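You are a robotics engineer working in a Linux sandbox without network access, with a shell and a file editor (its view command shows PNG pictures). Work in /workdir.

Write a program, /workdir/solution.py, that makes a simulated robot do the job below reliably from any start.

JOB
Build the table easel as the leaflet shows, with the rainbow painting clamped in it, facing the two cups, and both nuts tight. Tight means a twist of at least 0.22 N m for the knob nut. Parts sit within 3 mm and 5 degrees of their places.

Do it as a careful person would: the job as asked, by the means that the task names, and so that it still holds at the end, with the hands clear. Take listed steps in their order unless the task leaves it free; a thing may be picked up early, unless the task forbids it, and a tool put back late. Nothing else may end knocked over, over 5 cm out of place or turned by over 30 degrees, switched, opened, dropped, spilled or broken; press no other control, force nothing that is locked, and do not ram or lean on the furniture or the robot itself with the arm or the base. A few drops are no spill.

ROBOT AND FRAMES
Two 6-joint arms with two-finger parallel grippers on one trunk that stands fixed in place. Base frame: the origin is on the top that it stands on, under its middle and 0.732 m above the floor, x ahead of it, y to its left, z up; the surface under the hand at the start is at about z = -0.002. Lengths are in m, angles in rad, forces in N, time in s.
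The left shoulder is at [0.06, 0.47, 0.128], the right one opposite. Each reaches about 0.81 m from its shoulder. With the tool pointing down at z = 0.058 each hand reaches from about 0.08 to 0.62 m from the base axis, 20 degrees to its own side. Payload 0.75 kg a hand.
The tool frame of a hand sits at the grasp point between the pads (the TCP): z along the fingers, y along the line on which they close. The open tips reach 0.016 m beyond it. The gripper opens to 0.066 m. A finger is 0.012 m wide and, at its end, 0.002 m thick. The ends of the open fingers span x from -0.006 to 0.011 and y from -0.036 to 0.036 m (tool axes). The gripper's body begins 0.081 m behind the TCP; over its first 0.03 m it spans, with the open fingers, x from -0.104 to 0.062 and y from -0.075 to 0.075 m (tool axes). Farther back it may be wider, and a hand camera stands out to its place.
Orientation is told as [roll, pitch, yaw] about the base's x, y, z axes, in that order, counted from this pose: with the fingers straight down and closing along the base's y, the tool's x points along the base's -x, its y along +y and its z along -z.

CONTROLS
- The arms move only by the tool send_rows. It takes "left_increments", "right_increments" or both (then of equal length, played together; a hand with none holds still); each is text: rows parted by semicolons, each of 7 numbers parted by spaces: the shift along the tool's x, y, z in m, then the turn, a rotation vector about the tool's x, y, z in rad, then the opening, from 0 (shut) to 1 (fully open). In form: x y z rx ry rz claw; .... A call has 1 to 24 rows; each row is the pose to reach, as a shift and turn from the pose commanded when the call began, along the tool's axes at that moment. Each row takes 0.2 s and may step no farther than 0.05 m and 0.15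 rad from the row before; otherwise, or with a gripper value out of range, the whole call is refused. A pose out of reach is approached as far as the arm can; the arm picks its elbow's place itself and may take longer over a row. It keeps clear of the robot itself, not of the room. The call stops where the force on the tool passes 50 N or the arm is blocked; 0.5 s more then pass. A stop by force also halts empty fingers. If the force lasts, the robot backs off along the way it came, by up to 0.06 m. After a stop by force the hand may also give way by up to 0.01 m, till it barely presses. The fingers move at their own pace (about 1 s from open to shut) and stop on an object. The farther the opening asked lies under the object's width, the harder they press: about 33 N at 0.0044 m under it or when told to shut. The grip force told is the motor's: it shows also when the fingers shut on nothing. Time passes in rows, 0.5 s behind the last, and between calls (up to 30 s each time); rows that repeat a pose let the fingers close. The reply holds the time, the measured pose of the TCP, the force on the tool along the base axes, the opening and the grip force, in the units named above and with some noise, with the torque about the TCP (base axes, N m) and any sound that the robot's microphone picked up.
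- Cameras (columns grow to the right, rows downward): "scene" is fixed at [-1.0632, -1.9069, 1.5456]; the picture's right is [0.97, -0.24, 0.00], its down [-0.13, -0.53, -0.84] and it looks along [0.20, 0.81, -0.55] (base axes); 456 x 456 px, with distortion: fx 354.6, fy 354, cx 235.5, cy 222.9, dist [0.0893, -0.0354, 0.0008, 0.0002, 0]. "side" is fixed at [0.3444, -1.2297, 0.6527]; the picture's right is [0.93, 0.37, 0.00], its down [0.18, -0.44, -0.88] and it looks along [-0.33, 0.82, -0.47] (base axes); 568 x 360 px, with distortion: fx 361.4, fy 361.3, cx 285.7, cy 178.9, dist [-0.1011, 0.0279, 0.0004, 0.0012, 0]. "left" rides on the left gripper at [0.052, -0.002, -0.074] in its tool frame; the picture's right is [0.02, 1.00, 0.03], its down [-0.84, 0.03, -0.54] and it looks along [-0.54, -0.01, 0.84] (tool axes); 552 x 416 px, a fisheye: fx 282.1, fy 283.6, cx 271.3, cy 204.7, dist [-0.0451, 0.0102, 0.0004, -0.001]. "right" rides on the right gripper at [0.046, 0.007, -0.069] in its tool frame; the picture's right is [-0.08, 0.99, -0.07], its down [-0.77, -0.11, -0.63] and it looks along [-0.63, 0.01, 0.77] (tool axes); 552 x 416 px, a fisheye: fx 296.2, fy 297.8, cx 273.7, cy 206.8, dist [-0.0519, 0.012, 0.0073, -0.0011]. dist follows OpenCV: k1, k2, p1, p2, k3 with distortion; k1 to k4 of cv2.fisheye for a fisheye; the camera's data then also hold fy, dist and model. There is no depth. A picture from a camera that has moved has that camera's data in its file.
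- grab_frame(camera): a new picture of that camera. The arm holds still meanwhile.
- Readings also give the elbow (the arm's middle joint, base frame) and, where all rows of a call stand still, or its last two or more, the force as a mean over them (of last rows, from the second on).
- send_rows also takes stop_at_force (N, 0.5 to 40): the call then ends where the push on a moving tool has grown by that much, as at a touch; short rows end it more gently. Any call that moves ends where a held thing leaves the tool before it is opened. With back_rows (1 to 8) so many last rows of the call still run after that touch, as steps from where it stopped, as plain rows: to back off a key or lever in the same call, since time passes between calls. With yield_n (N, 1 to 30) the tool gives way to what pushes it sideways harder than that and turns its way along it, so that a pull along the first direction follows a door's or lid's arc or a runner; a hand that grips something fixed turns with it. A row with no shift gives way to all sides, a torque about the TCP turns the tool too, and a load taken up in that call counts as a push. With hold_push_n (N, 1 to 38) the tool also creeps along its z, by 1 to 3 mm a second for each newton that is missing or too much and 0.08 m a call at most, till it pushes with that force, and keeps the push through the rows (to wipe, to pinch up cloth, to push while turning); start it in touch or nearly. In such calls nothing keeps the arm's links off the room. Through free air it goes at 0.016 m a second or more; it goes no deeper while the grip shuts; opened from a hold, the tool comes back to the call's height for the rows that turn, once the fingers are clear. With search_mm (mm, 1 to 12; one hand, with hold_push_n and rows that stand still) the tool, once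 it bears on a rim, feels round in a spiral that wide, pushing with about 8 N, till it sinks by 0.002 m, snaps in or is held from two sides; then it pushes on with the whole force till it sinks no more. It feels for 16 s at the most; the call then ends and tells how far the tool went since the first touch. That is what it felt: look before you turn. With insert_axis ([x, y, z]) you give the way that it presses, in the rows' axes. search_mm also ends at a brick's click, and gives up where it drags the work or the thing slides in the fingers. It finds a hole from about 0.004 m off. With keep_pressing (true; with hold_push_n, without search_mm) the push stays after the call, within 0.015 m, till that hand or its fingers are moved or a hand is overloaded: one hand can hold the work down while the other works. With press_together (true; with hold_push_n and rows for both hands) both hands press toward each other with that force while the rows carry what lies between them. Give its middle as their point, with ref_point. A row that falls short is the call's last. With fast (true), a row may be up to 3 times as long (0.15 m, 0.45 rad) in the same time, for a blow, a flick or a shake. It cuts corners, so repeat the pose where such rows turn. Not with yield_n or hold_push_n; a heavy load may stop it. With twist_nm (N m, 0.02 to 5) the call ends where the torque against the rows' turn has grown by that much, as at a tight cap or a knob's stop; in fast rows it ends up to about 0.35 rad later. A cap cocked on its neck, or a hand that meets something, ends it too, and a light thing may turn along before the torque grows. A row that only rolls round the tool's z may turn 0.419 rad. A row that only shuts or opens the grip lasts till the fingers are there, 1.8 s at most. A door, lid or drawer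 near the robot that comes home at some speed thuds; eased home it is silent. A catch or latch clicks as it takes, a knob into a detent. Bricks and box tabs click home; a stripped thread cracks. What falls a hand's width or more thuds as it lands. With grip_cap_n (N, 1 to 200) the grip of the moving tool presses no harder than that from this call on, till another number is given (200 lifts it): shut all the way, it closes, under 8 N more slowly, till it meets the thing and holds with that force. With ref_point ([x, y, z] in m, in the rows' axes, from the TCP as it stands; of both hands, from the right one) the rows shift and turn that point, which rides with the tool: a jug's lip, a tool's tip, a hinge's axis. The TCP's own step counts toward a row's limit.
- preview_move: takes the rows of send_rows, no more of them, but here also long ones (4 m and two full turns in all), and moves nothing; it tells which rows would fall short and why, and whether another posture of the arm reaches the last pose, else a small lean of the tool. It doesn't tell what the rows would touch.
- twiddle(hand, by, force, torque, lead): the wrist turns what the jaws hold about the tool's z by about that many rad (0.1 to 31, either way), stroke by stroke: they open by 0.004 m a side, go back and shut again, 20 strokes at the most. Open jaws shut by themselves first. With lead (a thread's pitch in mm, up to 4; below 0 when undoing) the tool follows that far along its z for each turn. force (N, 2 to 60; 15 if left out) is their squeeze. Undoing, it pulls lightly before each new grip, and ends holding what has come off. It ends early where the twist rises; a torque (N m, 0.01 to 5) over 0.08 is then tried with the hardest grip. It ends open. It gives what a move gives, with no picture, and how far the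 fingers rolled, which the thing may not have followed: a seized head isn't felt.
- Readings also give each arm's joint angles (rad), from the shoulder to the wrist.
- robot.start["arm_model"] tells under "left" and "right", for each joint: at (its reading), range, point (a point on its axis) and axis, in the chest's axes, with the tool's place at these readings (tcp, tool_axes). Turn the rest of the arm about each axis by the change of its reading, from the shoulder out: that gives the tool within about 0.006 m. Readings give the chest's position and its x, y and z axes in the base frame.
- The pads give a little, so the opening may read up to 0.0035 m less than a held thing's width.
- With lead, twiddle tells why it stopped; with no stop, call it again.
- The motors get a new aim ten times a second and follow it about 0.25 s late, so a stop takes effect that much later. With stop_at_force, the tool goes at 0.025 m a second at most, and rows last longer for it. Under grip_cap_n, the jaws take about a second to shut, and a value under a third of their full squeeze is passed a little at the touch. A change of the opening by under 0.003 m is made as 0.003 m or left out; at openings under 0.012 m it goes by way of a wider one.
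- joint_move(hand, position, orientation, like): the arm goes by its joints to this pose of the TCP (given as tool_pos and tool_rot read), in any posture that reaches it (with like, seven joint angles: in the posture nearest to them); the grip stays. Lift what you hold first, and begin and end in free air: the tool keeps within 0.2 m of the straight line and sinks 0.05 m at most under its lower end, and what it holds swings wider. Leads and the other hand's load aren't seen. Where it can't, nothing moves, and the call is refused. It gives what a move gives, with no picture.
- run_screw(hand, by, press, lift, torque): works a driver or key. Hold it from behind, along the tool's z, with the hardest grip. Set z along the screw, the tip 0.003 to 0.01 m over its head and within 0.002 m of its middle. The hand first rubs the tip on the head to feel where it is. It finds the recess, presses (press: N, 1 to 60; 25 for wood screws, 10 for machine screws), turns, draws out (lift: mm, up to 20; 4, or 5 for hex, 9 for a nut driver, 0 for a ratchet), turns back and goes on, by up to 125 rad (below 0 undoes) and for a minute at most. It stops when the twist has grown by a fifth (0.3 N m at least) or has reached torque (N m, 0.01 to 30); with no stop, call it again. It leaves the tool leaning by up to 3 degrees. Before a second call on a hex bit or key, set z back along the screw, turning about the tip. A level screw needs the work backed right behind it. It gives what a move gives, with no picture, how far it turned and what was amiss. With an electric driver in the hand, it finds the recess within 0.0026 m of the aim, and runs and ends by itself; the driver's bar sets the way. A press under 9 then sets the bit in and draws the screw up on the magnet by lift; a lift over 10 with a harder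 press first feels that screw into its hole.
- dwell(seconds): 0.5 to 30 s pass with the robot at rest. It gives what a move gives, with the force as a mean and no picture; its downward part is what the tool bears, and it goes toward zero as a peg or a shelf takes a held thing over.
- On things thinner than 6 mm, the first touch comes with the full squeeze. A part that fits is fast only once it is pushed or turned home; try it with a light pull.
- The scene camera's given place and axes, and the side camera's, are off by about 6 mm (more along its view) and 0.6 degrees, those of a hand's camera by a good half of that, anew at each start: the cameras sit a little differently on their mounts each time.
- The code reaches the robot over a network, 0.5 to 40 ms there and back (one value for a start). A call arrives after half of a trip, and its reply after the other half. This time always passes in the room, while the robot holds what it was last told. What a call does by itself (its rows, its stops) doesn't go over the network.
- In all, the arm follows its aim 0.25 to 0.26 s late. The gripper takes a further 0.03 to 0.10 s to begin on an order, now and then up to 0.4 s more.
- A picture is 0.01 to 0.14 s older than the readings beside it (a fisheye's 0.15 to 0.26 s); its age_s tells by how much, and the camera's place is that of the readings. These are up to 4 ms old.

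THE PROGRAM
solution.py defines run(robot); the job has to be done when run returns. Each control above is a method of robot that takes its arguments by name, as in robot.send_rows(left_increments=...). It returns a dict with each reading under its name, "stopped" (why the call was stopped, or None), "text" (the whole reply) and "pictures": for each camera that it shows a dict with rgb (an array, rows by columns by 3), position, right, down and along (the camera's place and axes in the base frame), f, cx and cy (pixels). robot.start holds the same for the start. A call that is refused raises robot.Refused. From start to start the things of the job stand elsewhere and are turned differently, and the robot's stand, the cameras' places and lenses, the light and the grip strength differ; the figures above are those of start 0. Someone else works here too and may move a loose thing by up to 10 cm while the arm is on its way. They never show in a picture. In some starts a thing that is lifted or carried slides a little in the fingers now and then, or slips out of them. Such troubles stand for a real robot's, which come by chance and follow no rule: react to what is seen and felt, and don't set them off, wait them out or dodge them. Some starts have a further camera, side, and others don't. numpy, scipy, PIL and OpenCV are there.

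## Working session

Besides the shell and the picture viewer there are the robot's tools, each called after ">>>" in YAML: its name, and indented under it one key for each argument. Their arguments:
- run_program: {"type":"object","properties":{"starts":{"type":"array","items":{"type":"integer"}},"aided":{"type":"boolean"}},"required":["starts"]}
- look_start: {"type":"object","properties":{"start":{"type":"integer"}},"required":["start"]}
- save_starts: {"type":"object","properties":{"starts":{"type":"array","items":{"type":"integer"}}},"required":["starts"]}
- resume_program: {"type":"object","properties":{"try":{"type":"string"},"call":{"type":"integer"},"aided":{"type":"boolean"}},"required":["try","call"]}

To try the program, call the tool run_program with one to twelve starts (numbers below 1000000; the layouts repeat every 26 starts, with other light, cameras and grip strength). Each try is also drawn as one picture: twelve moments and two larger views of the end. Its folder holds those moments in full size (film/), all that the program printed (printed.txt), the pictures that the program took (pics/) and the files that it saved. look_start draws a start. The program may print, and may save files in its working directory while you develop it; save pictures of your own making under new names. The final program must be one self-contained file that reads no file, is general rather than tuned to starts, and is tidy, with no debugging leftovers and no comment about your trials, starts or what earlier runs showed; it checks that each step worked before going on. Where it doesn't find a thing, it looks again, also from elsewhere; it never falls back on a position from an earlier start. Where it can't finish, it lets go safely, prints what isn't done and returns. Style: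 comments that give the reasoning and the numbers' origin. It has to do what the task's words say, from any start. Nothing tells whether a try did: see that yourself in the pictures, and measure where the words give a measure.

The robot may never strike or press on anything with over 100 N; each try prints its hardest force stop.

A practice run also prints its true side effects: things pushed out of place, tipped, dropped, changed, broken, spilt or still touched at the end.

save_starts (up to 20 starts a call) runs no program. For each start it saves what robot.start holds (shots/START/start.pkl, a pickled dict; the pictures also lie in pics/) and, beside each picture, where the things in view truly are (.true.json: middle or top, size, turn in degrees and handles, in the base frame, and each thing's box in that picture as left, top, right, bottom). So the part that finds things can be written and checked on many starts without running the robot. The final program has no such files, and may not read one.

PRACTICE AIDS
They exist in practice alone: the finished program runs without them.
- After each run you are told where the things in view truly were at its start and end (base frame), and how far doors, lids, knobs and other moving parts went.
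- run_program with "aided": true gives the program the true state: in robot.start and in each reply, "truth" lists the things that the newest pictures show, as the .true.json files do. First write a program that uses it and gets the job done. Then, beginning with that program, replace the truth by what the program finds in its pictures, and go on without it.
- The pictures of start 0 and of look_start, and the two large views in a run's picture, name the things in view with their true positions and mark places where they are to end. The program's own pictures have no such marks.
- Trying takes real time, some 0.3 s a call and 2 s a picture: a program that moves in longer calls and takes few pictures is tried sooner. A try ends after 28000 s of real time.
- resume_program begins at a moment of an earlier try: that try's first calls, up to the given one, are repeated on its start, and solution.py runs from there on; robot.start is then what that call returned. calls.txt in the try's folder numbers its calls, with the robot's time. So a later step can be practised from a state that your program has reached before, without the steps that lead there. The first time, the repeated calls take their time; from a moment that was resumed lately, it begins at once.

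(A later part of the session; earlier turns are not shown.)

```bash
cd /workdir && cat src/a_geom.py src/b_kin.py src/c_solids.py src/d_parts.py
```

```text
import itertools
import math

import cv2
import numpy as np
from scipy import ndimage
from scipy.optimize import least_squares
from scipy.spatial import ConvexHull
from scipy.spatial.transform import Rotation

# ----------------------------------------------------------------------------
# Poses (4 x 4 matrices)
# ----------------------------------------------------------------------------

X, Y, Z = np.eye(3)
MM = 1e-3
DEG = math.pi / 180


def unit(v):
    v = np.asarray(v, float)
    return v / np.maximum(np.linalg.norm(v, axis=-1, keepdims=True), 1e-12)


def norm(v):
    return float(np.linalg.norm(v))


def rot(vector):
    return cv2.Rodrigues(np.asarray(vector, float))[0]


def rots(vectors):
    return Rotation.from_rotvec(vectors).as_matrix()


def rotvec(R):
    return Rotation.from_matrix(R[:3, :3]).as_rotvec()


def pose(R=None, p=None):
    T = np.eye(4)
    if R is not None:
        T[:3, :3] = R
    if p is not None:
        T[:3, 3] = p
    return T


def shift(x=0.0, y=0.0, z=0.0):
    return pose(p=(x, y, z))


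def turn(vector):
    return pose(rot(vector))


def inv(T):
    return pose(T[:3, :3].T, -T[:3, :3].T @ T[:3, 3])


def apply(T, points):
    return np.asarray(points, float) @ T[:3, :3].T + T[:3, 3]


def moved(T, by):
    """T shifted along the base axes."""
    return pose(T[:3, :3], T[:3, 3] + by)


def gap(A, B):
    """Shift and turn (base axes) that lead from A to B."""
    return np.r_[B[:3, 3] - A[:3, 3], rotvec(B[:3, :3] @ A[:3, :3].T)]


def nudged(T, step):
    """T after a shift and a turn about its own origin, both in base axes."""
    return pose(rot(step[3:]) @ T[:3, :3], T[:3, 3] + step[:3])


def between(A, B, t):
    return nudged(A, gap(A, B) * t)


def wrap(angle):
    return (angle + math.pi) % (2 * math.pi) - math.pi


def heading(v):
    return math.atan2(v[1], v[0])


def frame(z, x):
    """Rotation with this z axis, and its x axis as near to x as can be."""
    z = unit(z)
    y = unit(np.cross(z, x))
    return np.column_stack([np.cross(y, z), y, z])


def twists(T):
    """6 x 6: small shifts and turns along T's own axes, as twists about the origin."""
    R = T[:3, :3]
    return np.block([[R, np.cross(T[:3, 3], R.T).T], [0 * R, R]])


def spread(mm, degrees, at=np.eye(4)):
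    """Covariance of a pose that is this unsure along and about the axes of a frame."""
    J = twists(at) * np.r_[np.ones(3) * mm * MM, np.ones(3) * degrees * DEG]
    return J @ J.T


TOOL_DOWN = np.diag([-1.0, 1.0, -1.0])   # the pose that roll, pitch and yaw count from


def from_rpy(rpy):
    return Rotation.from_euler("xyz", rpy).as_matrix() @ TOOL_DOWN


def to_rpy(T):
    R = T[:3, :3] @ TOOL_DOWN
    yaw = math.atan2(R[1, 0], R[0, 0])
    R = rot(-yaw * Z) @ R
    return [math.atan2(-R[1, 2], R[1, 1]), math.atan2(-R[2, 0], R[0, 0]), yaw]


# ----------------------------------------------------------------------------
# Kinematics
# ----------------------------------------------------------------------------

class Kinematics:
    """Closed-form model of one arm, measured off robot.start["arm_model"].

    Angles q are the six true joints, all counted as on the right arm (the left
    is its mirror image): waist, shoulder, elbow, forearm roll, wrist pitch, roll.
    """

    JOINTS = [0, 1, 3, 4, 5, 6]          # the third of the seven readings is rigid

    def __init__(self, model, chest):
        point, axis = np.array(model["point"]), np.array(model["axis"])
        mirror = np.sign(axis[0, 2])
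        self.sign = np.array([mirror, 1, 1, mirror, 1, mirror])
        self.shoulder = point[1] + chest
        upper, fore = point[3] - point[1], point[5] - point[3]
        self.upper, self.fore = norm(upper), norm(fore)
        self.hand = norm(model["tcp"] - point[5])
        self.low, self.high = np.array(model["range"])[self.JOINTS].T
        q = self.from_reading(model["at"])
        out = np.array([math.cos(q[0]), math.sin(q[0]), 0])
        self.bend = math.atan2(upper @ out, upper[2]) - q[1]    # the upper arm is cranked

    def from_reading(self, angles):
        return np.array(angles)[self.JOINTS] * self.sign

    def to_reading(self, q):
        return np.insert(q * self.sign, 2, 0.0).tolist()

    def chain(self, q):
        """Tool pose, elbow, wrist and the six axes, for one posture or a stack of them."""
        def about(axis, angle):
            return rots(np.multiply.outer(angle, axis))

        q = np.asarray(q).T
        waist = about(Z, q[0])
        elbow = self.shoulder + waist @ about(Y, q[1] + self.bend) @ Z * self.upper
        fore = waist @ about(Y, q[1] + q[2])
        wrist = elbow + fore @ Z * self.fore
        rolled = fore @ about(Z, q[3])
        R = rolled @ about(Y, q[4]) @ about(Z, q[5])
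        T = np.zeros(R.shape[:-2] + (4, 4))
        T[..., :3, :3], T[..., :3, 3], T[..., 3, 3] = R, wrist + R @ Z * self.hand, 1
        return T, elbow, wrist, [waist @ Z, waist @ Y, waist @ Y, fore @ Z, rolled @ Y, R @ Z]

    def forward(self, q):
        return self.chain(q)[0]

    def joint_twists(self, q):
        """6 x 6: what a small turn of each joint does, as a twist about the origin."""
        _, elbow, wrist, axes = self.chain(q)
        points = [self.shoulder, self.shoulder, elbow, wrist, wrist, wrist]
        return np.c_[np.cross(points, axes), axes].T

    def solve(self, T):
        """Joint angles (elbow up, wrist bent forward) for one pose or a stack of them, and the margin
        in rad to the nearest limit; the margin is below zero out of reach."""
        R = T[..., :3, :3]
        w = T[..., :3, 3] - self.hand * R[..., 2] - self.shoulder
        waist = np.arctan2(w[..., 1], w[..., 0])
        out = np.hypot(w[..., 0], w[..., 1])
        cosine = (out ** 2 + w[..., 2] ** 2 - self.upper ** 2 - self.fore ** 2) / (2 * self.upper * self.fore)
        fold = np.arccos(np.clip(cosine, -1, 1))
        lean = np.arctan2(out, w[..., 2]) - np.arctan2(self.fore * np.sin(fold), self.upper + self.fore * np.cos(fold))
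        cw, sw, cf, sf = np.cos(waist), np.sin(waist), np.cos(lean + fold), np.sin(lean + fold)
        fore = np.stack([np.stack([cw * cf, sw * cf, -sf], -1), np.stack([-sw, cw, 0 * sw], -1),
                         np.stack([cw * sf, sw * sf, cf], -1)], -2)
        W = fore @ R
        q = np.stack([waist, lean - self.bend, fold + self.bend, np.arctan2(W[..., 1, 2], W[..., 0, 2]),
                      np.arccos(np.clip(W[..., 2, 2], -1, 1)), np.arctan2(W[..., 2, 1], -W[..., 2, 0])], -1)
        margin = np.minimum(q - self.low, self.high - q).min(-1)
        # With the arm or the wrist nearly straight, small moves need large joint turns: limits too.
        margin = np.minimum(margin, (q[..., 4] - 0.15) / 2)
        return q, np.minimum(margin, np.where(cosine < 1, (fold - 0.15) / 2, 0.925 - cosine))


# ----------------------------------------------------------------------------
# Shapes: convex solids less convex holes
# ----------------------------------------------------------------------------

NOTHING, WOOD, BROWN, RED, BLACK, STEEL, BRASS, BOARD, PALE, PAINT = range(10)


class Solid:
    """The convex hull of corners given in mm."""

    def __init__(self, corners, stuff=NOTHING):
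        self.corners = np.array(corners, float) * MM
        self.planes = np.unique(ConvexHull(self.corners).equations.round(7) + 0.0, axis=0)
        self.low, self.high = self.corners.min(0), self.corners.max(0)
        self.stuff = stuff

    def distance(self, points):
        """Below zero inside; outside, a lower bound of the true distance."""
        beyond = np.linalg.norm(points - np.clip(points, self.low, self.high), axis=-1)
        planar = (points @ self.planes[:, :3].T + self.planes[:, 3]).max(-1)
        return np.where(beyond > 0, np.maximum(beyond, planar), planar)

    def edges(self):
        """Both ends and both face normals of each edge."""
        on = abs(self.corners @ self.planes[:, :3].T + self.planes[:, 3]) < 1e-6
        for i, j in zip(*np.nonzero(np.triu(on.T.astype(int) @ on == 2, 1))):
            yield *self.corners[on[:, i] & on[:, j]], self.planes[[i, j], :3]


def box(x, y, z, stuff=NOTHING):
    """Each side is a range, or a half width about zero."""
    return Solid(list(itertools.product(*[(-s, s) if np.isscalar(s) else s for s in (x, y, z)])), stuff)


def rod(centre, rings, stuff=NOTHING, axis=2, sides=20):
    """A turned shape: rings of (place along the axis, radius) about centre."""
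    a = np.arange(sides) * 2 * math.pi / sides
    grow = 2 / (1 + math.cos(math.pi / sides))      # the polygon straddles the circle
    points = np.vstack([np.c_[grow * r * np.cos(a), grow * r * np.sin(a), 0 * a + h] for h, r in rings])
    return Solid(np.roll(points, axis + 1, 1) + centre, stuff)


class Shape:
    def __init__(self, solids, holes=(), step=2 * MM):
        self.solids, self.holes = list(solids), list(holes)
        self.corners = np.vstack([s.corners for s in solids])
        self.low, self.high = self.corners.min(0), self.corners.max(0)
        self.middle, self.radius = (self.low + self.high) / 2, norm(self.high - self.low) / 2
        self.stuffs = np.array([s.stuff for s in solids])
        self._sample_edges(step)

    def distance(self, points):
        """Distance to the solids, holes ignored."""
        return np.min([s.distance(points) for s in self.solids], 0)

    def holds(self, points):
        inside = self.distance(points) < 0
        for hole in self.holes:
            inside &= hole.distance(points) > 0
        return inside

    def _sample_edges(self, step):
        """Points on the convex edges: where just one of the four quarters round an edge is filled."""
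        points, along, faces = [], [], []
        for solid in self.solids + self.holes:
            for a, b, normals in solid.edges():
                n = max(1, round(norm(b - a) / step))
                points.append(a + np.outer((np.arange(n) + 0.5) / n, b - a))
                along.append(np.tile(unit(b - a), (n, 1)))
                faces.append(np.tile(normals, (n, 1, 1)))
        points, along, faces = np.vstack(points), np.vstack(along), np.vstack(faces)
        signs = np.array([[1, 1], [1, -1], [-1, 1], [-1, -1]])
        ways = np.linalg.pinv(faces)
        filled = np.array([self.holds(points + 0.05 * MM * unit(ways @ s)) for s in signs])
        keep = filled.sum(0) == 1
        self.points, self.along = points[keep], along[keep]
        self.faces = (-faces * signs[filled.argmax(0)][:, :, None])[keep]

    def cast(self, origin, rays):
        """First hit of each ray: distance, stuff, face normal, and whether it is a hole's wall."""
        def span(solid):
            speed = rays @ solid.planes[:, :3].T
            at = -(solid.planes[:, :3] @ origin + solid.planes[:, 3]) / np.where(speed == 0, 1e-12, speed)
            enter, leave = np.where(speed < 0, at, -np.inf), np.where(speed < 0, np.inf, at)
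            return enter.max(1), leave.min(1), solid.planes[enter.argmax(1), :3], -solid.planes[leave.argmin(1), :3]

        n = len(rays)
        depth, stuff, normal, sunk = np.full(n, np.inf), np.zeros(n, int), np.zeros((n, 3)), np.zeros(n, bool)
        holes = [span(hole) for hole in self.holes]
        for solid in self.solids:
            enter, leave, face, _ = span(solid)
            wall = np.zeros(n, bool)
            for first, last, _, inner in holes:
                through = (first - 1e-5 < enter) & (enter < last) & (first < last)
                enter, face[through] = np.where(through, last, enter), inner[through]
                wall |= through
            hit = (enter < leave - 1e-5) & (enter > 0) & (enter < depth)
            depth[hit], stuff[hit], normal[hit], sunk[hit] = enter[hit], solid.stuff, face[hit], wall[hit]
        return depth, stuff, normal, sunk


class Body:
    """A shape at a pose and size."""

    def __init__(self, shape, T, size=1.0):
        self.shape, self.T, self.size = shape, T, size

    def world(self, points):
        return apply(self.T, np.asarray(points) * self.size)

    def local(self, points):
        return (points - self.T[:3, 3]) @ self.T[:3, :3] / self.size

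    @property
    def middle(self):
        return self.world(self.shape.middle)

    def distance(self, points):
        return self.shape.distance(self.local(points)) * self.size


def cast(bodies, origin, rays):
    """Shape.cast over several bodies; also tells which body was hit (-1: none)."""
    n = len(rays)
    depth, stuff, normal = np.full(n, np.inf), np.zeros(n, int), np.zeros((n, 3))
    sunk, which = np.zeros(n, bool), np.full(n, -1)
    for i, body in enumerate(bodies):
        start, ways = body.local(origin), rays @ body.T[:3, :3] + 1e-12
        a, b = (body.shape.low - start) / ways, (body.shape.high - start) / ways
        near = np.flatnonzero(np.maximum(np.minimum(a, b).max(1), 0) <= np.maximum(a, b).min(1))
        if len(near):
            d, s, f, w = body.shape.cast(start, ways[near])
            first = d * body.size < depth[near]
            k = near[first]
            depth[k], stuff[k], sunk[k], which[k] = d[first] * body.size, s[first], w[first], i
            normal[k] = f[first] @ body.T[:3, :3].T
    return depth, stuff, normal, sunk, which


# ----------------------------------------------------------------------------
# The kit and the gripper. Sizes in mm, measured in close-up pictures; the whole
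# kit is scaled by one factor that is estimated along with everything else.
# Easel axes: x along the rails, the cups toward -y, z up.
# ----------------------------------------------------------------------------

POSTS = (-62, 62)          # the uprights' places along every rail
BEAM_TOP, SOCKET_FLOOR = 36, 6
SHOULDER, STUD_TIP, PEG_HOLE = 225, 254, 69      # along an upright, from its foot
RECESSES, RECESS_FLOOR, TRAY_TOP = ((-40, -78), (40, -78)), 6, 14


def slots(half_x, half_y, z):
    return [box((x - half_x, x + half_x), half_y, z) for x in POSTS]


def tapered(rings, stuff):
    """A bar along z through rings of (z, half width in x, half width in y)."""
    return Solid([(a * x, b * y, z) for z, x, y in rings for a in (-1, 1) for b in (-1, 1)], stuff)


BASE = Shape([box(100, 30, (0, BEAM_TOP), WOOD), box(78.5, (-108, -30), (0, TRAY_TOP), WOOD),
              box((-100, -78.5), (-112, 70), (0, 20), WOOD), box((78.5, 100), (-112, 70), (0, 20), WOOD)],
             slots(10.4, 7.4, (SOCKET_FLOOR, BEAM_TOP))
             + [rod((x, y, 0), [(RECESS_FLOOR, 19), (TRAY_TOP, 19)], sides=32) for x, y in RECESSES])
UPRIGHT = Shape([tapered([(0, 8, 5), (2, 10, 7), (SHOULDER - 5, 10, 7), (SHOULDER, 7, 4.5)], WOOD),
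                 rod(0, [(SHOULDER, 2.9), (STUD_TIP - 3, 2.9), (STUD_TIP, 0.8)], STEEL)],
                [rod((0, 0, PEG_HOLE), [(-10, 3), (10, 3)], axis=0)])
FOOT_RAIL = Shape([box(84, 16, 8, BROWN)], slots(10.9, 7.9, 8))
PEG = Shape([rod(0, [(-24, 8), (0, 8)], BROWN), rod(0, [(0, 2.4), (17, 2.4), (19, 1.3)], BRASS)])
LEDGE = Shape([box(84, (-11, 14), (0, 32), WOOD), box(84, (-40, -11), (0, 14), WOOD),
               box(84, (-40, -29), (14, 21), WOOD)], slots(10.5, 7.5, (0, 32)))
PAINTING = Shape([box(63.5, 8, 51, BLACK)])
CLAMP_BAR = Shape([box(84, (-40, 14), (0, 12), RED), box(48, (-40, -32), (-10, 0), RED)], slots(11, 8, (0, 12)))
HEAD_RAIL = Shape([box(80, 13, 6, WOOD)], [rod((x, 0, 0), [(-6, 4.3), (6, 4.3)]) for x in POSTS])
NUT = Shape([rod(0, [(-7, 15.1), (7, 15.1)], BLACK, sides=36)], [rod(0, [(-7, 3.2), (7, 3.2)])])
CUP = Shape([rod(0, [(0, 18), (30, 18)], STEEL, sides=36)], [rod(0, [(2, 16.8), (30, 16.8)], sides=36)])

# A finger as rings of (z, x from, x to, y from, y to) in tool axes, y counted from its pad.
FINGER = np.array([(16, -1, 10.5, -0.5, 2), (-20, -14.5, 17, 3, 18), (-45, -24, 28, 5, 28),
                   (-73, -30, 24, 7, 31)]) * MM
FINGER_EDGES = np.array([[(10, 0, 15.3), (-0.5, 0, 15.3)], [(-0.5, 0, 15.3), (-26.2, 7.1, -55)],
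                         [(19.6, 21.5, -34), (10, -0.3, 15.3)]]) * MM    # its outline as its camera sees it
PAD = np.array([4, 0, 9]) * MM       # the fingers toe in, so they touch near their tips

# The same and the rest of the hand as balls (x, y, z, radius), for keeping clear of things.
FINGER_BALLS = np.array([(0.5, 1.3, 14.5, 1.5), (8.5, 1.3, 14.5, 1.5), (-1, 3, 9, 2.6), (8.5, 3, 9, 2.6),
                         (-3, 5, 2, 4), (8, 5, 2, 4), (-6, 8, -8, 6), (8.5, 8, -8, 6), (-9, 11, -20, 8.5),
                         (9, 11, -20, 8.5), (-13, 15, -36, 11.5), (12, 15, -36, 11.5),
                         (-13, 19, -56, 14), (13, 19, -56, 14)]) * MM
HAND_BALLS = np.array([(x, y, -86, 16) for x in (-9, 9) for y in np.linspace(-64, 64, 8)]
                      + [(0, 0, -116, 26), (0, 0, -150, 32), (0, 0, -188, 37), (-34, 0, -100, 16),
                         (-42, 0, -124, 18), (-68, 0, -122, 20), (32, 0, -85, 7)]
                      + [(x, y, z, 15) for x, z in ((-76, -116), (-98, -109), (-102, -127)) for y in (-11, 11)]) * MM
```

```bash
cd /workdir && cat src/e_belief.py src/f_vision.py tools/dev.py tools/truth.py tools/sheet.py tmp/t1.py
```

```text
# ----------------------------------------------------------------------------
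# What is known: one Kalman filter over the arms' errors, the kit's size and all poses.
# Its frame is the base frame, levelled and lowered so that z = 0 is the table's top.
# ----------------------------------------------------------------------------

class Belief:
    def __init__(self):
        self.cov, self.members = np.zeros((0, 0)), []
        self.stand = Numbers(self, [0, 0, 6 * MM, 0.002, 0.002, 0])     # "up to about 1 cm higher or lower"
        self.growth = Numbers(self, [0.045])                            # sizes differ "by some percent"
        self.things, self.fixed = [], []

    @property
    def size(self):
        return 1 + self.growth.value[0]

    def enrol(self, member, n):
        member.index = len(self.cov) + np.arange(n)
        self.cov = np.pad(self.cov, (0, n))
        self.members.append(member)

    def loosen(self, member, cov, keep=1.0):
        """Add doubt about a member; with keep = 0 all that was known of it goes first."""
        self.cov[:, member.index] *= keep
        self.cov[member.index] *= np.reshape(keep, (-1, 1))
        self.cov[np.ix_(member.index, member.index)] += cov

    def row(self, *terms):
        """A Jacobian over the whole state from (member, block) pairs."""
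        J = np.zeros((len(terms[0][1]), len(self.cov)))
        for member, block in terms:
            J[:, member.index] += block
        return J

    def learn(self, A, information, pull):
        """Kalman update by a measurement of A x, given in information form."""
        across = self.cov @ A.T
        gain = across @ np.linalg.inv(np.eye(len(A)) + information @ A @ across)
        self.cov = self.cov - gain @ information @ across.T
        self.cov = (self.cov + self.cov.T) / 2
        step = gain @ pull
        for member in self.members:
            member.correct(step[member.index])

    def save(self):
        return self.cov.copy(), [member.value.copy() for member in self.members]

    def restore(self, saved):
        self.cov = saved[0].copy()
        for member, value in zip(self.members, saved[1]):
            member.value = value.copy()

    def bodies(self, but=()):
        return self.fixed + [thing.body for thing in self.things if thing.known and thing not in but]


class Numbers:
    def __init__(self, belief, sigma):
        self.sigma, self.value = np.array(sigma, float), np.zeros(len(sigma))
        belief.enrol(self, len(sigma))
        belief.loosen(self, np.diag(self.sigma ** 2))

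    def correct(self, step):
        self.value = self.value + step

    @property
    def T(self):
        return small(self.value)


def small(step):
    return pose(rot(step[3:6]), step[:3])


class Thing:
    """A rigid thing. Its pose is kept against its parent: the table (None), a hand or the base."""

    def __init__(self, belief, name, shape, growth=None):
        self.belief, self.name, self.shape = belief, name, shape
        self.growth = growth or belief.growth
        self.parent, self.value, self.known = None, np.eye(4), False
        belief.enrol(self, 6)
        belief.things.append(self)

    def correct(self, step):
        self.value = self.value @ small(step)

    @property
    def T(self):
        return self.value if self.parent is None else self.parent.T @ self.value

    @property
    def body(self):
        return Body(self.shape, self.T, 1 + self.growth.value[0])

    def jacobian(self):
        J = self.belief.row((self, twists(self.T)))
        return J if self.parent is None else J + self.parent.jacobian()

    def put(self, T, cov, parent=None):
        """Start afresh at this pose; cov is in the thing's own axes."""
        self.parent, self.known = parent, True
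        self.value = T if parent is None else inv(parent.T) @ T
        self.belief.loosen(self, cov, keep=0)

    def level(self, T=None):
        """A frame at the thing's middle with the table's axes, told in the thing's own."""
        return pose((self.T if T is None else T)[:3, :3].T, self.shape.middle)

    def may_have_slid(self, mm, degrees):
        self.belief.loosen(self, spread((mm, mm, 0), (0, 0, degrees), self.level()))


class ArmModel:
    """Where an arm truly is, given what its motors read."""

    def __init__(self, belief, start, side):
        self.belief, self.side = belief, side
        self.kin = Kinematics(start["arm_model"][side], np.array(start["chest position"]))
        # Most of the "2 to 6 degrees" is a steady offset of each joint, largest at the wrist.
        self.offset = Numbers(belief, [0.025, 0.02, 0.02, 0.06, 0.04, 0.07])
        self.sag = Numbers(belief, [0, 0.02, 0.03, 0.03, 0.03, 0])       # rad per m of lever under gravity
        self.foot = Numbers(belief, [1.5 * MM] * 3 + [0.004, 0.004, 0])
        self.bracket = Numbers(belief, [3 * MM] * 3 + [0.004] * 3)
        self.drift = Numbers(belief, [0.001] * 3 + [0.002] * 3)          # the rest; it changes with posture
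        self.tick = Numbers(belief, [0.0006] * 6)                        # readings come in steps of 0.0015 rad
        self.q = self.assumed = self.kin.from_reading(start[side + "_joint angles"])
        self.width = start[side + "_width"]
        camera = start["pictures"][side]
        axes = Rotation.from_matrix(np.column_stack([camera["right"], camera["down"], camera["along"]]))
        read = pose(from_rpy(start[side + "_tool_rot"]), start[side + "_tool_pos"])
        self.told_mount = inv(read) @ pose(axes.as_matrix(), camera["position"])

    @property
    def mount(self):
        return self.told_mount @ self.bracket.T

    @property
    def root(self):
        shoulder = shift(*self.kin.shoulder)
        return self.belief.stand.T @ shoulder @ self.foot.T @ inv(shoulder)

    def levers(self, q):
        """Each joint's lever to a weight in the hand."""
        J = self.kin.joint_twists(q)
        return -J[2] - np.cross(J[3:].T, apply(self.kin.forward(q), -0.1 * Z))[:, 2]

    def error(self, q):
        return self.offset.value + self.sag.value * self.levers(q) + self.drift.value + self.tick.value

    def true_pose(self, q):
        return self.root @ self.kin.forward(q + self.error(q))

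    @property
    def T(self):
        return self.true_pose(self.q)

    @property
    def posture(self):
        return self.q + self.error(self.q)

    def postures(self, T):
        """True joint angles for true poses, and their margin to the limits."""
        return self.kin.solve(inv(self.root) @ T)

    def jacobian(self, q=None):
        q = self.q if q is None else q
        J = self.kin.joint_twists(q + self.error(q))
        return self.belief.row((self.belief.stand, np.eye(6)), (self.foot, twists(shift(*self.kin.shoulder))),
                               (self.offset, J), (self.sag, J * self.levers(q)), (self.drift, J), (self.tick, J))

    def assume(self, q):
        """Forget as much of the passing errors as going to this reading changes."""
        for numbers, keep in ((self.tick, 1.0 * (abs(q - self.assumed) < 5e-4)),
                              (self.drift, math.exp(-norm(q - self.assumed) / 0.7))):
            numbers.value = numbers.value * keep
            self.belief.loosen(numbers, np.diag((1 - keep ** 2) * numbers.sigma ** 2), keep)
        self.assumed = q

    def hand_balls(self, width):
        finger = FINGER_BALLS + [0, width / 2, 0, 0]
        camera = np.r_[apply(self.mount, -0.009 * Z), 0.013]
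        return np.vstack([finger, finger * [1, -1, 1, 1], HAND_BALLS, camera])

    def balls(self, postures, width):
        """The whole arm as balls: centres for each true posture, and radii."""
        T, elbow, wrist, _ = self.kin.chain(np.atleast_2d(postures))
        hand = self.hand_balls(width)
        along = np.linspace(0, 0.9, 8)[:, None]
        centres = [hand[:, :3] @ T[:, :3, :3].transpose(0, 2, 1) + T[:, None, :3, 3]]
        centres += [elbow[:, None] + along * (end - elbow)[:, None] for end in (wrist, self.kin.shoulder)]
        return apply(self.root, np.concatenate(centres, 1)), np.r_[hand[:, 3], [0.038] * 8, [0.06] * 8]


# ----------------------------------------------------------------------------
# Pictures, and fitting a shape's edges to them
# ----------------------------------------------------------------------------

def sample(image, pixels):
    flat = pixels.reshape(-1, pixels.shape[-2], 2).astype(np.float32)
    values = cv2.remap(image, flat, None, cv2.INTER_LINEAR, borderMode=cv2.BORDER_REPLICATE)
    return values.reshape(pixels.shape[:-1] + image.shape[2:])


def ramp(value, zero, one):
    return np.clip((value - zero) / (one - zero), 0, 1)


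class Picture:
    """One frame of a hand's fisheye camera."""

    def __init__(self, data, arm, other_balls):
        self.arm, self.q, self.width, self.other_balls = arm, arm.q, arm.width, other_balls
        self.rgb = np.asarray(data["rgb"], np.float32)
        self.focal, self.centre = np.array([data["f"], data["fy"]]), np.array([data["cx"], data["cy"]])
        self.bend = np.r_[np.asarray(data["dist"])[::-1], 1]
        self.limit = np.array(self.rgb.shape[1::-1]) - 1
        self.cache = {}

    def locate(self):
        """Bring the camera's pose up to date with all that has been learnt."""
        self.arm.assume(self.q)
        self.pose = self.arm.true_pose(self.q) @ self.arm.mount
        self.eye = self.pose[:3, 3]
        return self

    def lens(self, points):
        """Pixels of points given in the camera's axes."""
        off = np.maximum(np.hypot(points[..., 0], points[..., 1]), 1e-9)
        angle = np.minimum(np.arctan2(off, points[..., 2]), 1.5)
        return self.centre + self.focal * points[..., :2] * (angle * np.polyval(self.bend, angle ** 2) / off)[..., None]

    def project(self, points):
        return self.lens(apply(inv(self.pose), points))

    def rays(self, pixels):
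        flat = (pixels - self.centre) / self.focal
        angle = bent = np.maximum(np.linalg.norm(flat, axis=-1), 1e-9)
        for _ in range(5):
            angle = bent / np.polyval(self.bend, angle ** 2)
        return np.c_[flat * (np.sin(angle) / bent)[:, None], np.cos(angle)] @ self.pose[:3, :3].T

    def cell(self, pixels):
        whole = np.clip(pixels + 0.5, 0, self.limit).astype(int)
        return whole[..., 1], whole[..., 0]

    def cached(method):
        def once(self, *key):
            if (method, key) not in self.cache:
                self.cache[method, key] = method(self, *key)
            return self.cache[method, key]
        return once

    @cached
    def sight(self):
        """How far each pixel sees before the robot itself, or the lens's rim, is in the way."""
        depth = np.zeros(self.rgb.shape[:2], np.float32)
        cv2.circle(depth, self.centre.astype(int), int(RIM * self.focal[0]), 9, -1)
        depth[:3] = depth[-3:] = depth[:, :3] = depth[:, -3:] = 0
        centres, radii = self.other_balls
        far = np.linalg.norm(centres - self.eye, axis=1)
        arm = np.full_like(depth, 9)
        for i in np.argsort(-far):
            size = self.focal[0] * math.asin(min(1, radii[i] / far[i]))
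            cv2.circle(arm, self.project(centres[i]).astype(int), int(1.1 * size + 3), far[i] - radii[i], -1)
        steps = np.linspace(0, len(FINGER) - 1, 13)
        z, *sides = [np.interp(steps, np.arange(len(FINGER)), column) for column in FINGER.T]
        for sign in (-1, 1):
            rings = np.stack([np.c_[x, sign * (y + self.width / 2), z] for x in sides[:2] for y in sides[2:]], 1)
            pixels = self.lens(apply(inv(self.arm.mount), rings)).astype(np.int32)
            for i in range(len(steps) - 1):
                hull = cv2.convexHull(pixels[i:i + 2].reshape(-1, 2))
                cv2.fillConvexPoly(arm, hull, 0)
                cv2.polylines(arm, [hull], True, 0, 8)
        return np.minimum(depth, arm)

    def shows(self, points):
        return np.linalg.norm(points - self.eye, axis=-1) < self.sight()[self.cell(self.project(points))]

    @cached
    def tones(self):
        """Logs of brightness, red over green and green over blue, each against the bare table."""
        logs = np.log(cv2.GaussianBlur(self.rgb, (0, 0), 0.8) + 6) - self.arm.tint
        light = logs.max(2)
        light -= np.percentile(light[self.sight() > 1], 75) if (self.sight() > 1).any() else 0
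        return light, logs[..., 0] - logs[..., 1], logs[..., 1] - logs[..., 2]

    @cached
    def likeness(self, stuff):
        """0 to 1 for each pixel: could it show this material?"""
        return LOOKS[stuff](*self.tones()).astype(np.float32)

    @cached
    def edges(self):
        """Thinned edge pixels, and the direction across each."""
        smooth = cv2.GaussianBlur(16 * np.sqrt(self.rgb), (0, 0), 0.9)
        gx, gy = cv2.Sobel(smooth, -1, 1, 0), cv2.Sobel(smooth, -1, 0, 1)
        across = 0.5 * np.arctan2(2 * (gx * gy).sum(2), (gx * gx - gy * gy).sum(2))
        size = np.sqrt((gx * gx + gy * gy).sum(2))
        thin = cv2.Canny(*[(size * f(across)).astype(np.int16) for f in (np.cos, np.sin)], 22, 40, L2gradient=True)
        return thin > 0, across

    @cached
    def edge_distance(self, stuff):
        """For 12 directions: how far is the next edge that has this material on that side?"""
        thin, across = self.edges()
        pixels = np.argwhere(thin & (self.sight() > 0))[:, ::-1]
        across, maps = across[self.cell(pixels)], []
        for angle in np.arange(12) * math.pi / 6:
            beside = self.likeness(stuff)[self.cell(pixels + 2.2 * np.array([math.cos(angle), math.sin(angle)]))]
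            blank = np.ones(thin.shape, np.uint8)
            blank[self.cell(pixels[(abs(np.cos(across - angle)) > 0.88) & (beside > 0.3)])] = 0
            maps.append(np.minimum(4 * cv2.distanceTransform(blank, cv2.DIST_L2, 3), 255).astype(np.uint8))
        return np.array(maps)      # in quarter pixels


class Outline:
    """Points on those edges of a body that a picture should show."""

    def __init__(self, picture, body, others):
        self.picture, shape = picture, body.shape
        facing = (shape.faces * (body.local(picture.eye) - shape.points)[:, None]).sum(2) > 0
        crease = facing.all(1) & ((shape.faces[:, 0] * shape.faces[:, 1]).sum(1) < 0.6)
        k = np.flatnonzero((facing.sum(1) == 1) | crease)
        k = k[picture.shows(body.world(shape.points[k]))]
        cells = (picture.project(body.world(shape.points[k])) / 3).astype(int)     # one point in 3 pixels
        k = k[np.unique(cells @ [2000, 2] + crease[k], return_index=True)[1]]
        self.points, self.along, self.side = shape.points[k], shape.along[k], np.ones(len(k))
        self.place(body)
        to = body.world(self.points) - picture.eye
        far = np.linalg.norm(to, axis=1)
        rays = [unit(to)] + [picture.rays(self.pixels + step * self.normals) for step in (1.8, -1.8)]
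        depth, stuff, normal, sunk, which = [a.reshape(3, len(k), *a.shape[1:])
                                             for a in cast([body] + others, picture.eye, np.vstack(rays))]
< truncated lines 337-344 >
...stuff[1] == stuff[2]) & (sunk[1] == sunk[2]))[keep] & (shape is not PAINTING)
        self.points, self.along, self.side = self.points[keep], self.along[keep], (1 - 2 * inner)[keep]
        self.place(body)

    def place(self, body):
        """Pixels, normals, and how a shift, turn or growth of the body moves each point along its normal."""
        view = inv(self.picture.pose) @ body.T
        points = self.points * body.size
        self.pixels = self.picture.lens(apply(view, points))
        slope = np.stack([self.picture.lens(apply(view, points + 1e-5 * e)) - self.pixels for e in np.eye(3)], 2) / 1e-5
        self.tangents = unit(np.einsum("nij,nj->ni", slope, self.along))
        self.normals = self.tangents[:, ::-1] * [-1, 1] * self.side[:, None]
        pull = np.einsum("ni,nij->nj", self.normals, slope)
        self.J = np.c_[pull, np.cross(points, pull), (pull * self.points).sum(1)]

    def worth(self, root):
        """Each point's share in fixing the pose, so that a rail's ends and holes count as much as its sides."""
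        J = self.J @ root * np.where(self.faint, 0.4, 1)[:, None]
        share = np.sqrt(np.einsum("ni,ij,nj->n", J, np.linalg.inv(J.T @ J + 4 * np.eye(7)), J)) + 1e-9
        return share / share.sum()

    def search(self, reach):
        """Offset to the likeliest edge along each normal, and a weight from 0 to 1."""
        steps = np.arange(-reach - 2, reach + 2.01, 0.5)
        line = self.pixels[:, None] + self.normals[:, None] * steps[:, None]
        profile = np.mean([sample(self.picture.rgb, line + a * self.tangents[:, None]) for a in (-1, 0, 1)], 0)
        slope = 2 * np.linalg.norm(ndimage.gaussian_filter1d(profile, 1.3, axis=1, order=1), axis=2)
        fits = np.zeros(slope.shape)
        for stuff in set(self.stuff):
            some = self.stuff == stuff
            fits[some] = sample(self.picture.likeness(stuff), line[some] + 2 * self.normals[some, None])
        contrast = slope * np.sqrt(150 / (profile.max(2) + 10))
        weight = contrast ** 2 / (contrast ** 2 + 14 ** 2) * (0.15 + 0.85 * fits)
        peak = (slope[:, 1:-1] > slope[:, 2:]) & (slope[:, 1:-1] >= slope[:, :-2])
        score = peak * (weight * contrast ** 0.3 * np.exp(-0.5 * (steps / reach) ** 2))[:, 1:-1]
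        i, j = np.arange(len(score)), score.argmax(1) + 1
        before, at, after = slope[i, j - 1], slope[i, j], slope[i, j + 1]
        offset = steps[j] + 0.25 * (before - after) / np.minimum(before - 2 * at + after, -1e-6)
        # Blur acts on light, not on its coded value, so edges seem 0.2 pixels off toward their dark side.
        offset += 0.2 * np.sign((profile[i, j + 1] - profile[i, j - 1]).sum(1))
        return np.where(peak.any(1), offset, 0), weight[i, j] * peak.any(1)


class Fit:
    """The pose and size of a thing that explain a picture best, given how unsure both are.

    quality is the share of its outline that was found, from 0 to 1; count is the number of edge points.
    """

    def __init__(self, picture, thing):
        self.picture, self.thing, belief = picture.locate(), thing, thing.belief
        arm, self.start, self.others = picture.arm, thing.body, belief.bodies(but=[thing])
        camera = arm.jacobian(picture.q) + belief.row((arm.bracket, twists(picture.pose)))
        self.A = np.vstack([twists(inv(thing.T)) @ (thing.jacobian() - camera), belief.row((thing.growth, [[1.0]]))])
        # Errors of the shapes and the lens are common to all points of a fit and don't average out.
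        self.floor = np.pad(spread(0.12, 0.1, shift(*thing.shape.middle)), (0, 1)) + np.diag([0] * 6 + [0.002 ** 2])
        self.root = np.linalg.cholesky(self.A @ belief.cov @ self.A.T + self.floor)
        self.quality, self.x = 0.0, np.zeros(7)       # x: the change of pose, in standard deviations
        outline = Outline(picture, self.start, self.others)
        self.count = len(outline.points)
        if self.count >= 12:
            doubt = np.percentile(np.linalg.norm(outline.J @ self.root, axis=1), 85)
            if doubt > 1.2:
                self.sweep(outline, doubt)
            self.refine()

    def body(self):
        step = self.root @ self.x
        return Body(self.start.shape, self.start.T @ small(step), self.start.size + step[6])

    def sweep(self, outline, doubt):
        """Random search: keep the best poses, scatter ever more closely about them."""
        random = np.random.default_rng(0)
        k = np.searchsorted(np.cumsum(outline.worth(self.root)), (np.arange(100) + 0.5) / 100)
        view = inv(self.picture.pose) @ self.start.T
        J = outline.J[k] @ self.root
        guesses = random.normal(size=(int(np.clip(150 * doubt, 300, 3000)), 7)) * 1.2
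        guesses[0] = 0
        for blur in np.geomspace(np.clip(doubt / 2.5, 1.5, 8), 1.2, 3 if doubt < 4 else 6):
            steps = guesses @ self.root.T
            R = (view[:3, :3] @ rots(steps[:, 3:6])).transpose(0, 2, 1)
            points = outline.points[k] @ R * (self.start.size + steps[:, 6, None, None]) + apply(view, steps[:, None, :3])
            pixels = self.picture.lens(points)
            tangents = (self.picture.lens(points + 1e-4 * outline.along[k] @ R) - pixels) * outline.side[k, None]
            ways = np.round(np.arctan2(tangents[..., 0], -tangents[..., 1]) * 6 / math.pi).astype(int) % 12
            rows, columns = self.picture.cell(pixels)
            far = np.zeros(ways.shape)
            for stuff in set(outline.stuff[k]):
                some = outline.stuff[k] == stuff
                far[:, some] = self.picture.edge_distance(stuff)[ways[:, some], rows[:, some], columns[:, some]] / 4
            found = np.where(self.picture.sight()[rows, columns] > 0, 1 / (1 + (far / blur) ** 2), 0.3)
            best = guesses[np.argsort(0.004 * (guesses ** 2).sum(1) - found.mean(1))[:20]]
            scatter = np.linalg.cholesky(np.linalg.inv(4 * np.eye(7) + J.T @ J / (len(k) * (0.45 * blur) ** 2)))
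            guesses = np.vstack([best, np.repeat(best, 20, 0) + random.normal(size=(400, 7)) @ scatter.T])
        self.x = best[0]

    def refine(self):
        for reach in (4, 3, 2.5, 1.5):
            if reach in (4, 2.5):
                outline = Outline(self.picture, self.body(), self.others)
            outline.place(self.body())
            self.count = len(outline.points)
            if self.count < 12:
                return
            offset, seen = outline.search(reach)
            J = outline.J @ self.root
            target = offset + J @ self.x
            for _ in range(4):
                # Edges scatter by about 0.4 pixels, but neighbours err alike: count each as 0.8.
                weight = seen * np.where(outline.faint, 0.3, 1) / (1 + (3 * (target - J @ self.x) / reach) ** 2) / 0.8 ** 2
                self.x = np.linalg.solve(J.T * weight @ J + np.eye(7), J.T * weight @ target)
        self.information, self.pull = outline.J.T * weight @ outline.J, outline.J.T * weight @ target
        found = ramp(seen, 0.1, 0.35) * ramp(abs(target - J @ self.x), 1.5, 0.7)
        worth = outline.worth(np.diag([0.01] * 3 + [0.1] * 3 + [0])) * np.where(outline.faint, 0.3 + 0.7 * found, 1)
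        self.quality, self.outline = float(found @ worth / worth.sum()), outline

    def accept(self):
        damp = np.linalg.inv(np.eye(7) + self.information @ self.floor)
        self.thing.belief.learn(self.A, damp @ self.information, damp @ self.pull)


def learn_camera(arm, pictures):
    """Take the table's colour, and the camera's place against the fingers, from pictures with the hand open."""
    picture, belief = pictures[0].locate(), arm.belief
    grey = np.median([p.rgb.mean(2) for p in pictures], 0).astype(np.float32)
    share = np.linspace(0.12, 0.88, 14)[:, None, None]
    ends = np.concatenate([(FINGER_EDGES[:, ::sign] + picture.width / 2 * Y) * [1, sign, 1] for sign in (1, -1)])
    points = (ends[:, 0] + share * (ends[:, 1] - ends[:, 0])).reshape(-1, 3)
    along = np.tile(unit(ends[:, 1] - ends[:, 0]), (len(share), 1))

    def pixels(x, ahead=0.0):
        return picture.lens(apply(inv(arm.mount @ small(x)), points + ahead * along))

    x = np.zeros(6)
    for reach in (36, 24, 14, 8, 4, 3):
        normals = unit(pixels(x, 1e-4) - pixels(x))[:, ::-1] * [-1, 1]
        steps = np.arange(-reach, reach + 0.01, 0.25)
        profile = sample(grey, pixels(x)[:, None] + normals[:, None] * steps[:, None])
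        J = np.column_stack([((pixels(x + 1e-5 * e) - pixels(x)) * normals).sum(1) / 1e-5 for e in np.eye(6)])
        target = steps[ndimage.gaussian_filter1d(profile, 4, axis=1, order=1).argmax(1)] + J @ x
        for _ in range(5):
            weight = 1 / (1 + (6 * (target - J @ x) / reach) ** 2) / 2.0 ** 2
            x = np.linalg.solve(J.T * weight @ J + np.diag(arm.bracket.sigma ** -2), J.T * weight @ target)
    belief.learn(belief.row((arm.bracket, np.eye(6))), J.T * weight @ J, J.T * weight @ target)

    # The bare table is most of what is seen looking down.
    grid = np.mgrid[0:picture.limit[0]:6, 0:picture.limit[1]:6].reshape(2, -1).T
    below = [p.rgb[p.cell(grid)][(p.locate().rays(grid)[:, 2] < -0.7) & (p.sight()[p.cell(grid)] > 1)] for p in pictures]
    logs = np.log(np.vstack(below) + 6)
    logs = logs[logs.min(1) > np.median(logs.min(1))]
    arm.tint = np.median(logs - logs.mean(1, keepdims=True), 0)


RIM = 1.03
LOOKS = {s: (lambda l, a, b: 1 + 0 * l) for s in range(10)}
import sys,glob,pickle,time;sys.path.insert(0,'/workdir/tools')
for _f in sorted(glob.glob('/workdir/src/*.py')): exec(compile(open(_f).read(),_f,'exec'))
from sheet import sheet
from truth import truth
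np.set_printoptions(precision=2,suppress=True,linewidth=220)
SHAPES={'easel base':BASE,'upright':UPRIGHT,'foot rail':FOOT_RAIL,'ledge peg':PEG,'ledge':LEDGE,'rainbow painting':PAINTING,'clamp bar':CLAMP_BAR,'head rail':HEAD_RAIL,'knob nut':NUT,'steel cup':CUP}
def scale_of(T): return np.mean([t['size'][0]*1e3/n for t in T for k,n in(('easel base',200),('ledge',168),('head rail',160)) if t['name']==k]+[t['size'][2]*1e3/254 for t in T if t['name']=='upright'])
def overlay(p,belief,f=2,mask=True):
    p.locate();im=p.rgb.copy()
    if mask: im[p.sight()<1]=im[p.sight()<1]*.7+[0,0,70]
    im=cv2.resize(im.astype(np.uint8),None,fx=f,fy=f,interpolation=cv2.INTER_CUBIC)
    for t in belief.things:
        if t.known:
            o=Outline(p,t.body,belief.bodies(but=[t]))
            for u,s in zip(o.pixels,o.faint): cv2.circle(im,tuple(int(round((a*f+(f-1)/2)*16)) for a in u),int(7*f),(0,0,255) if s else (0,255,0),-1,cv2.LINE_AA,4)
    return im
def load(s,run='007'):
    st=pickle.load(open(f'/workdir/shots/{s}/start.pkl','rb'));d=pickle.load(open(f'/workdir/runs/{run}_start{s}/log.pkl','rb'))
    B=Belief();arms={h:ArmModel(B,st,h) for h in d};P=[]
    for h,a in arms.items():
        for p in d[h]['pics']:
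            a.q=p['q'];a.width=p['w'];P.append(Picture(p['c'],a,(np.zeros((0,3)),np.zeros(0))));P[-1].tag=p['tag'];P[-1].truth=p['truth']
    return B,arms,P
import json,glob
def truth(s):
    out=[]
    for f in sorted(glob.glob(f'/workdir/shots/{s}/pics/*.true.json')):
        for t in json.load(open(f))['things']:
            if not any(o['name']==t['name'] and o.get('centre')==t.get('centre') for o in out): out.append(t)
    return out
if __name__=='__main__':
    import numpy as np,cv2,pickle
    ims=[]
    for s in range(26):
        im=np.full((330,560,3),255,np.uint8)
        P=lambda x,y:(int(280-y*450),int(310-x*450))
        for t in truth(s):
            c=t['centre'];sz=t['size'];a=np.radians(t['yaw'])
            col={'easel base':(0,120,200),'clamp bar':(0,0,255),'ledge':(0,160,0),'foot rail':(80,80,80),'head rail':(255,0,0),'rainbow painting':(255,0,255)}.get(t['name'],(0,0,0))
            if t['name'] in('steel cup','knob nut'):
                cv2.circle(im,P(*c[:2]),int(sz[0]*225),col,1 if 'cup' in t['name'] else -1);continue
            pts=[P(c[0]+np.cos(a)*i*sz[0]/2-np.sin(a)*j*sz[1]/2,c[1]+np.sin(a)*i*sz[0]/2+np.cos(a)*j*sz[1]/2) for i,j in((1,1),(1,-1),(-1,-1),(-1,1))]
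            cv2.polylines(im,[np.array(pts)],True,col,1,cv2.LINE_AA)
            if t['name']=='easel base': cv2.line(im,P(*c[:2]),P(c[0]+.1*np.cos(a),c[1]+.1*np.sin(a)),col)
        for y in(.47,-.47): cv2.circle(im,P(.06,y),20,(200,200,0),1)
        cv2.putText(im,str(s),(5,20),0,.7,(0,0,0),2); cv2.rectangle(im,(0,0),(559,329),(0,0,0))
        ims.append(im)
    ims+=[ims[0]*0]*2
    cv2.imwrite('/workdir/tmp/lay1.png',np.vstack([np.hstack(ims[i:i+3]) for i in range(0,15,3)]))
    cv2.imwrite('/workdir/tmp/lay2.png',np.vstack([np.hstack(ims[i:i+3]) for i in range(15,27,3)]))
import cv2,numpy as np,pickle,sys
def sheet(ims,cols,path='/workdir/tmp/a.png',f=1.0,labels=None,flip=True):
    out=[]
    for i,im in enumerate(ims):
        im=np.ascontiguousarray(im[::-1,::-1,::-1] if flip else im[...,::-1])
        if f!=1: im=cv2.resize(im,None,fx=f,fy=f,interpolation=cv2.INTER_CUBIC if f>1 else cv2.INTER_AREA)
        if labels: cv2.putText(im,str(labels[i]),(5,18),0,.55,(0,255,255),1,cv2.LINE_AA)
        out.append(im)
    while len(out)%cols: out.append(out[0]*0)
    cv2.imwrite(path,np.vstack([np.hstack(out[i:i+cols]) for i in range(0,len(out),cols)]))
exec(open('/workdir/tools/dev.py').read())
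out=[]
for s in eval(sys.argv[1]):
    t0=time.time();B,arms,P=load(s)
    for a in arms.values(): learn_camera(a,[p for p in P if p.arm is a and p.width>.06])
    T=truth(s);S=scale_of(T);z0=T[0]['foot_top_z'][0];B.growth.value[0]=S-1;B.loosen(B.growth,[[1e-5]],0)
    for t in T:
        if t['name'] in SHAPES and t['tilt'] in(0,11) and t['name']!='rainbow painting':
            sh=SHAPES[t['name']];R=rot(t['yaw']*DEG*Z)@rot(-t['tilt']*DEG*X);th=Thing(B,t['name'],sh);th.put(pose(R,t['centre']-R@sh.middle*S-z0*Z),spread((3,3,.5),(.2,.2,.5)))
    Q=[P[i] for i in(5,13,3,11,2,10,4,12,1,9)];c0=B.cov.copy()
    for it in range(2):
        B.cov=c0.copy();qs=[]
        for p in Q:
            for th in B.things:
                if norm(th.body.middle-p.locate().eye)>.55: continue
                f=Fit(p,th)
                if f.count>(60 if it==0 else 20):
                    qs.append(f.quality)
                    if f.quality>.6: f.accept()
    print(s,round(time.time()-t0),np.percentile(qs,[0,10,50,90]),B.stand.value[2]*1e3,z0*1e3)
    for a in arms.values(): print('   ',a.offset.value*1e3,a.sag.value*1e3,a.foot.value*1e3,a.bracket.value*1e3,a.tint)
    out.append(overlay(P[(5,13,6,10)[s%4]],B))
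    D=[]
    for p in Q:
        p.locate();g=np.mgrid[0:551:2,0:415:2].reshape(2,-1).T;dep,st,nm,sk,wh=cast(B.bodies(),p.eye,p.rays(g.astype(float)))
        ok=(p.sight()[p.cell(g)]>1)&(dep<.5)&~sk;ok&=cv2.erode(((wh>=0)&~sk).reshape(276,208).astype(np.uint8),np.ones((3,3))).ravel()>0
        D.append(np.c_[st,np.array(p.tones())[:,g[:,1],g[:,0]].T,nm[:,2]][ok])
    np.save(f'/workdir/tmp/col{s}.npy',np.vstack(D))
sheet(out,3,f=.6,path=sys.argv[2])
```

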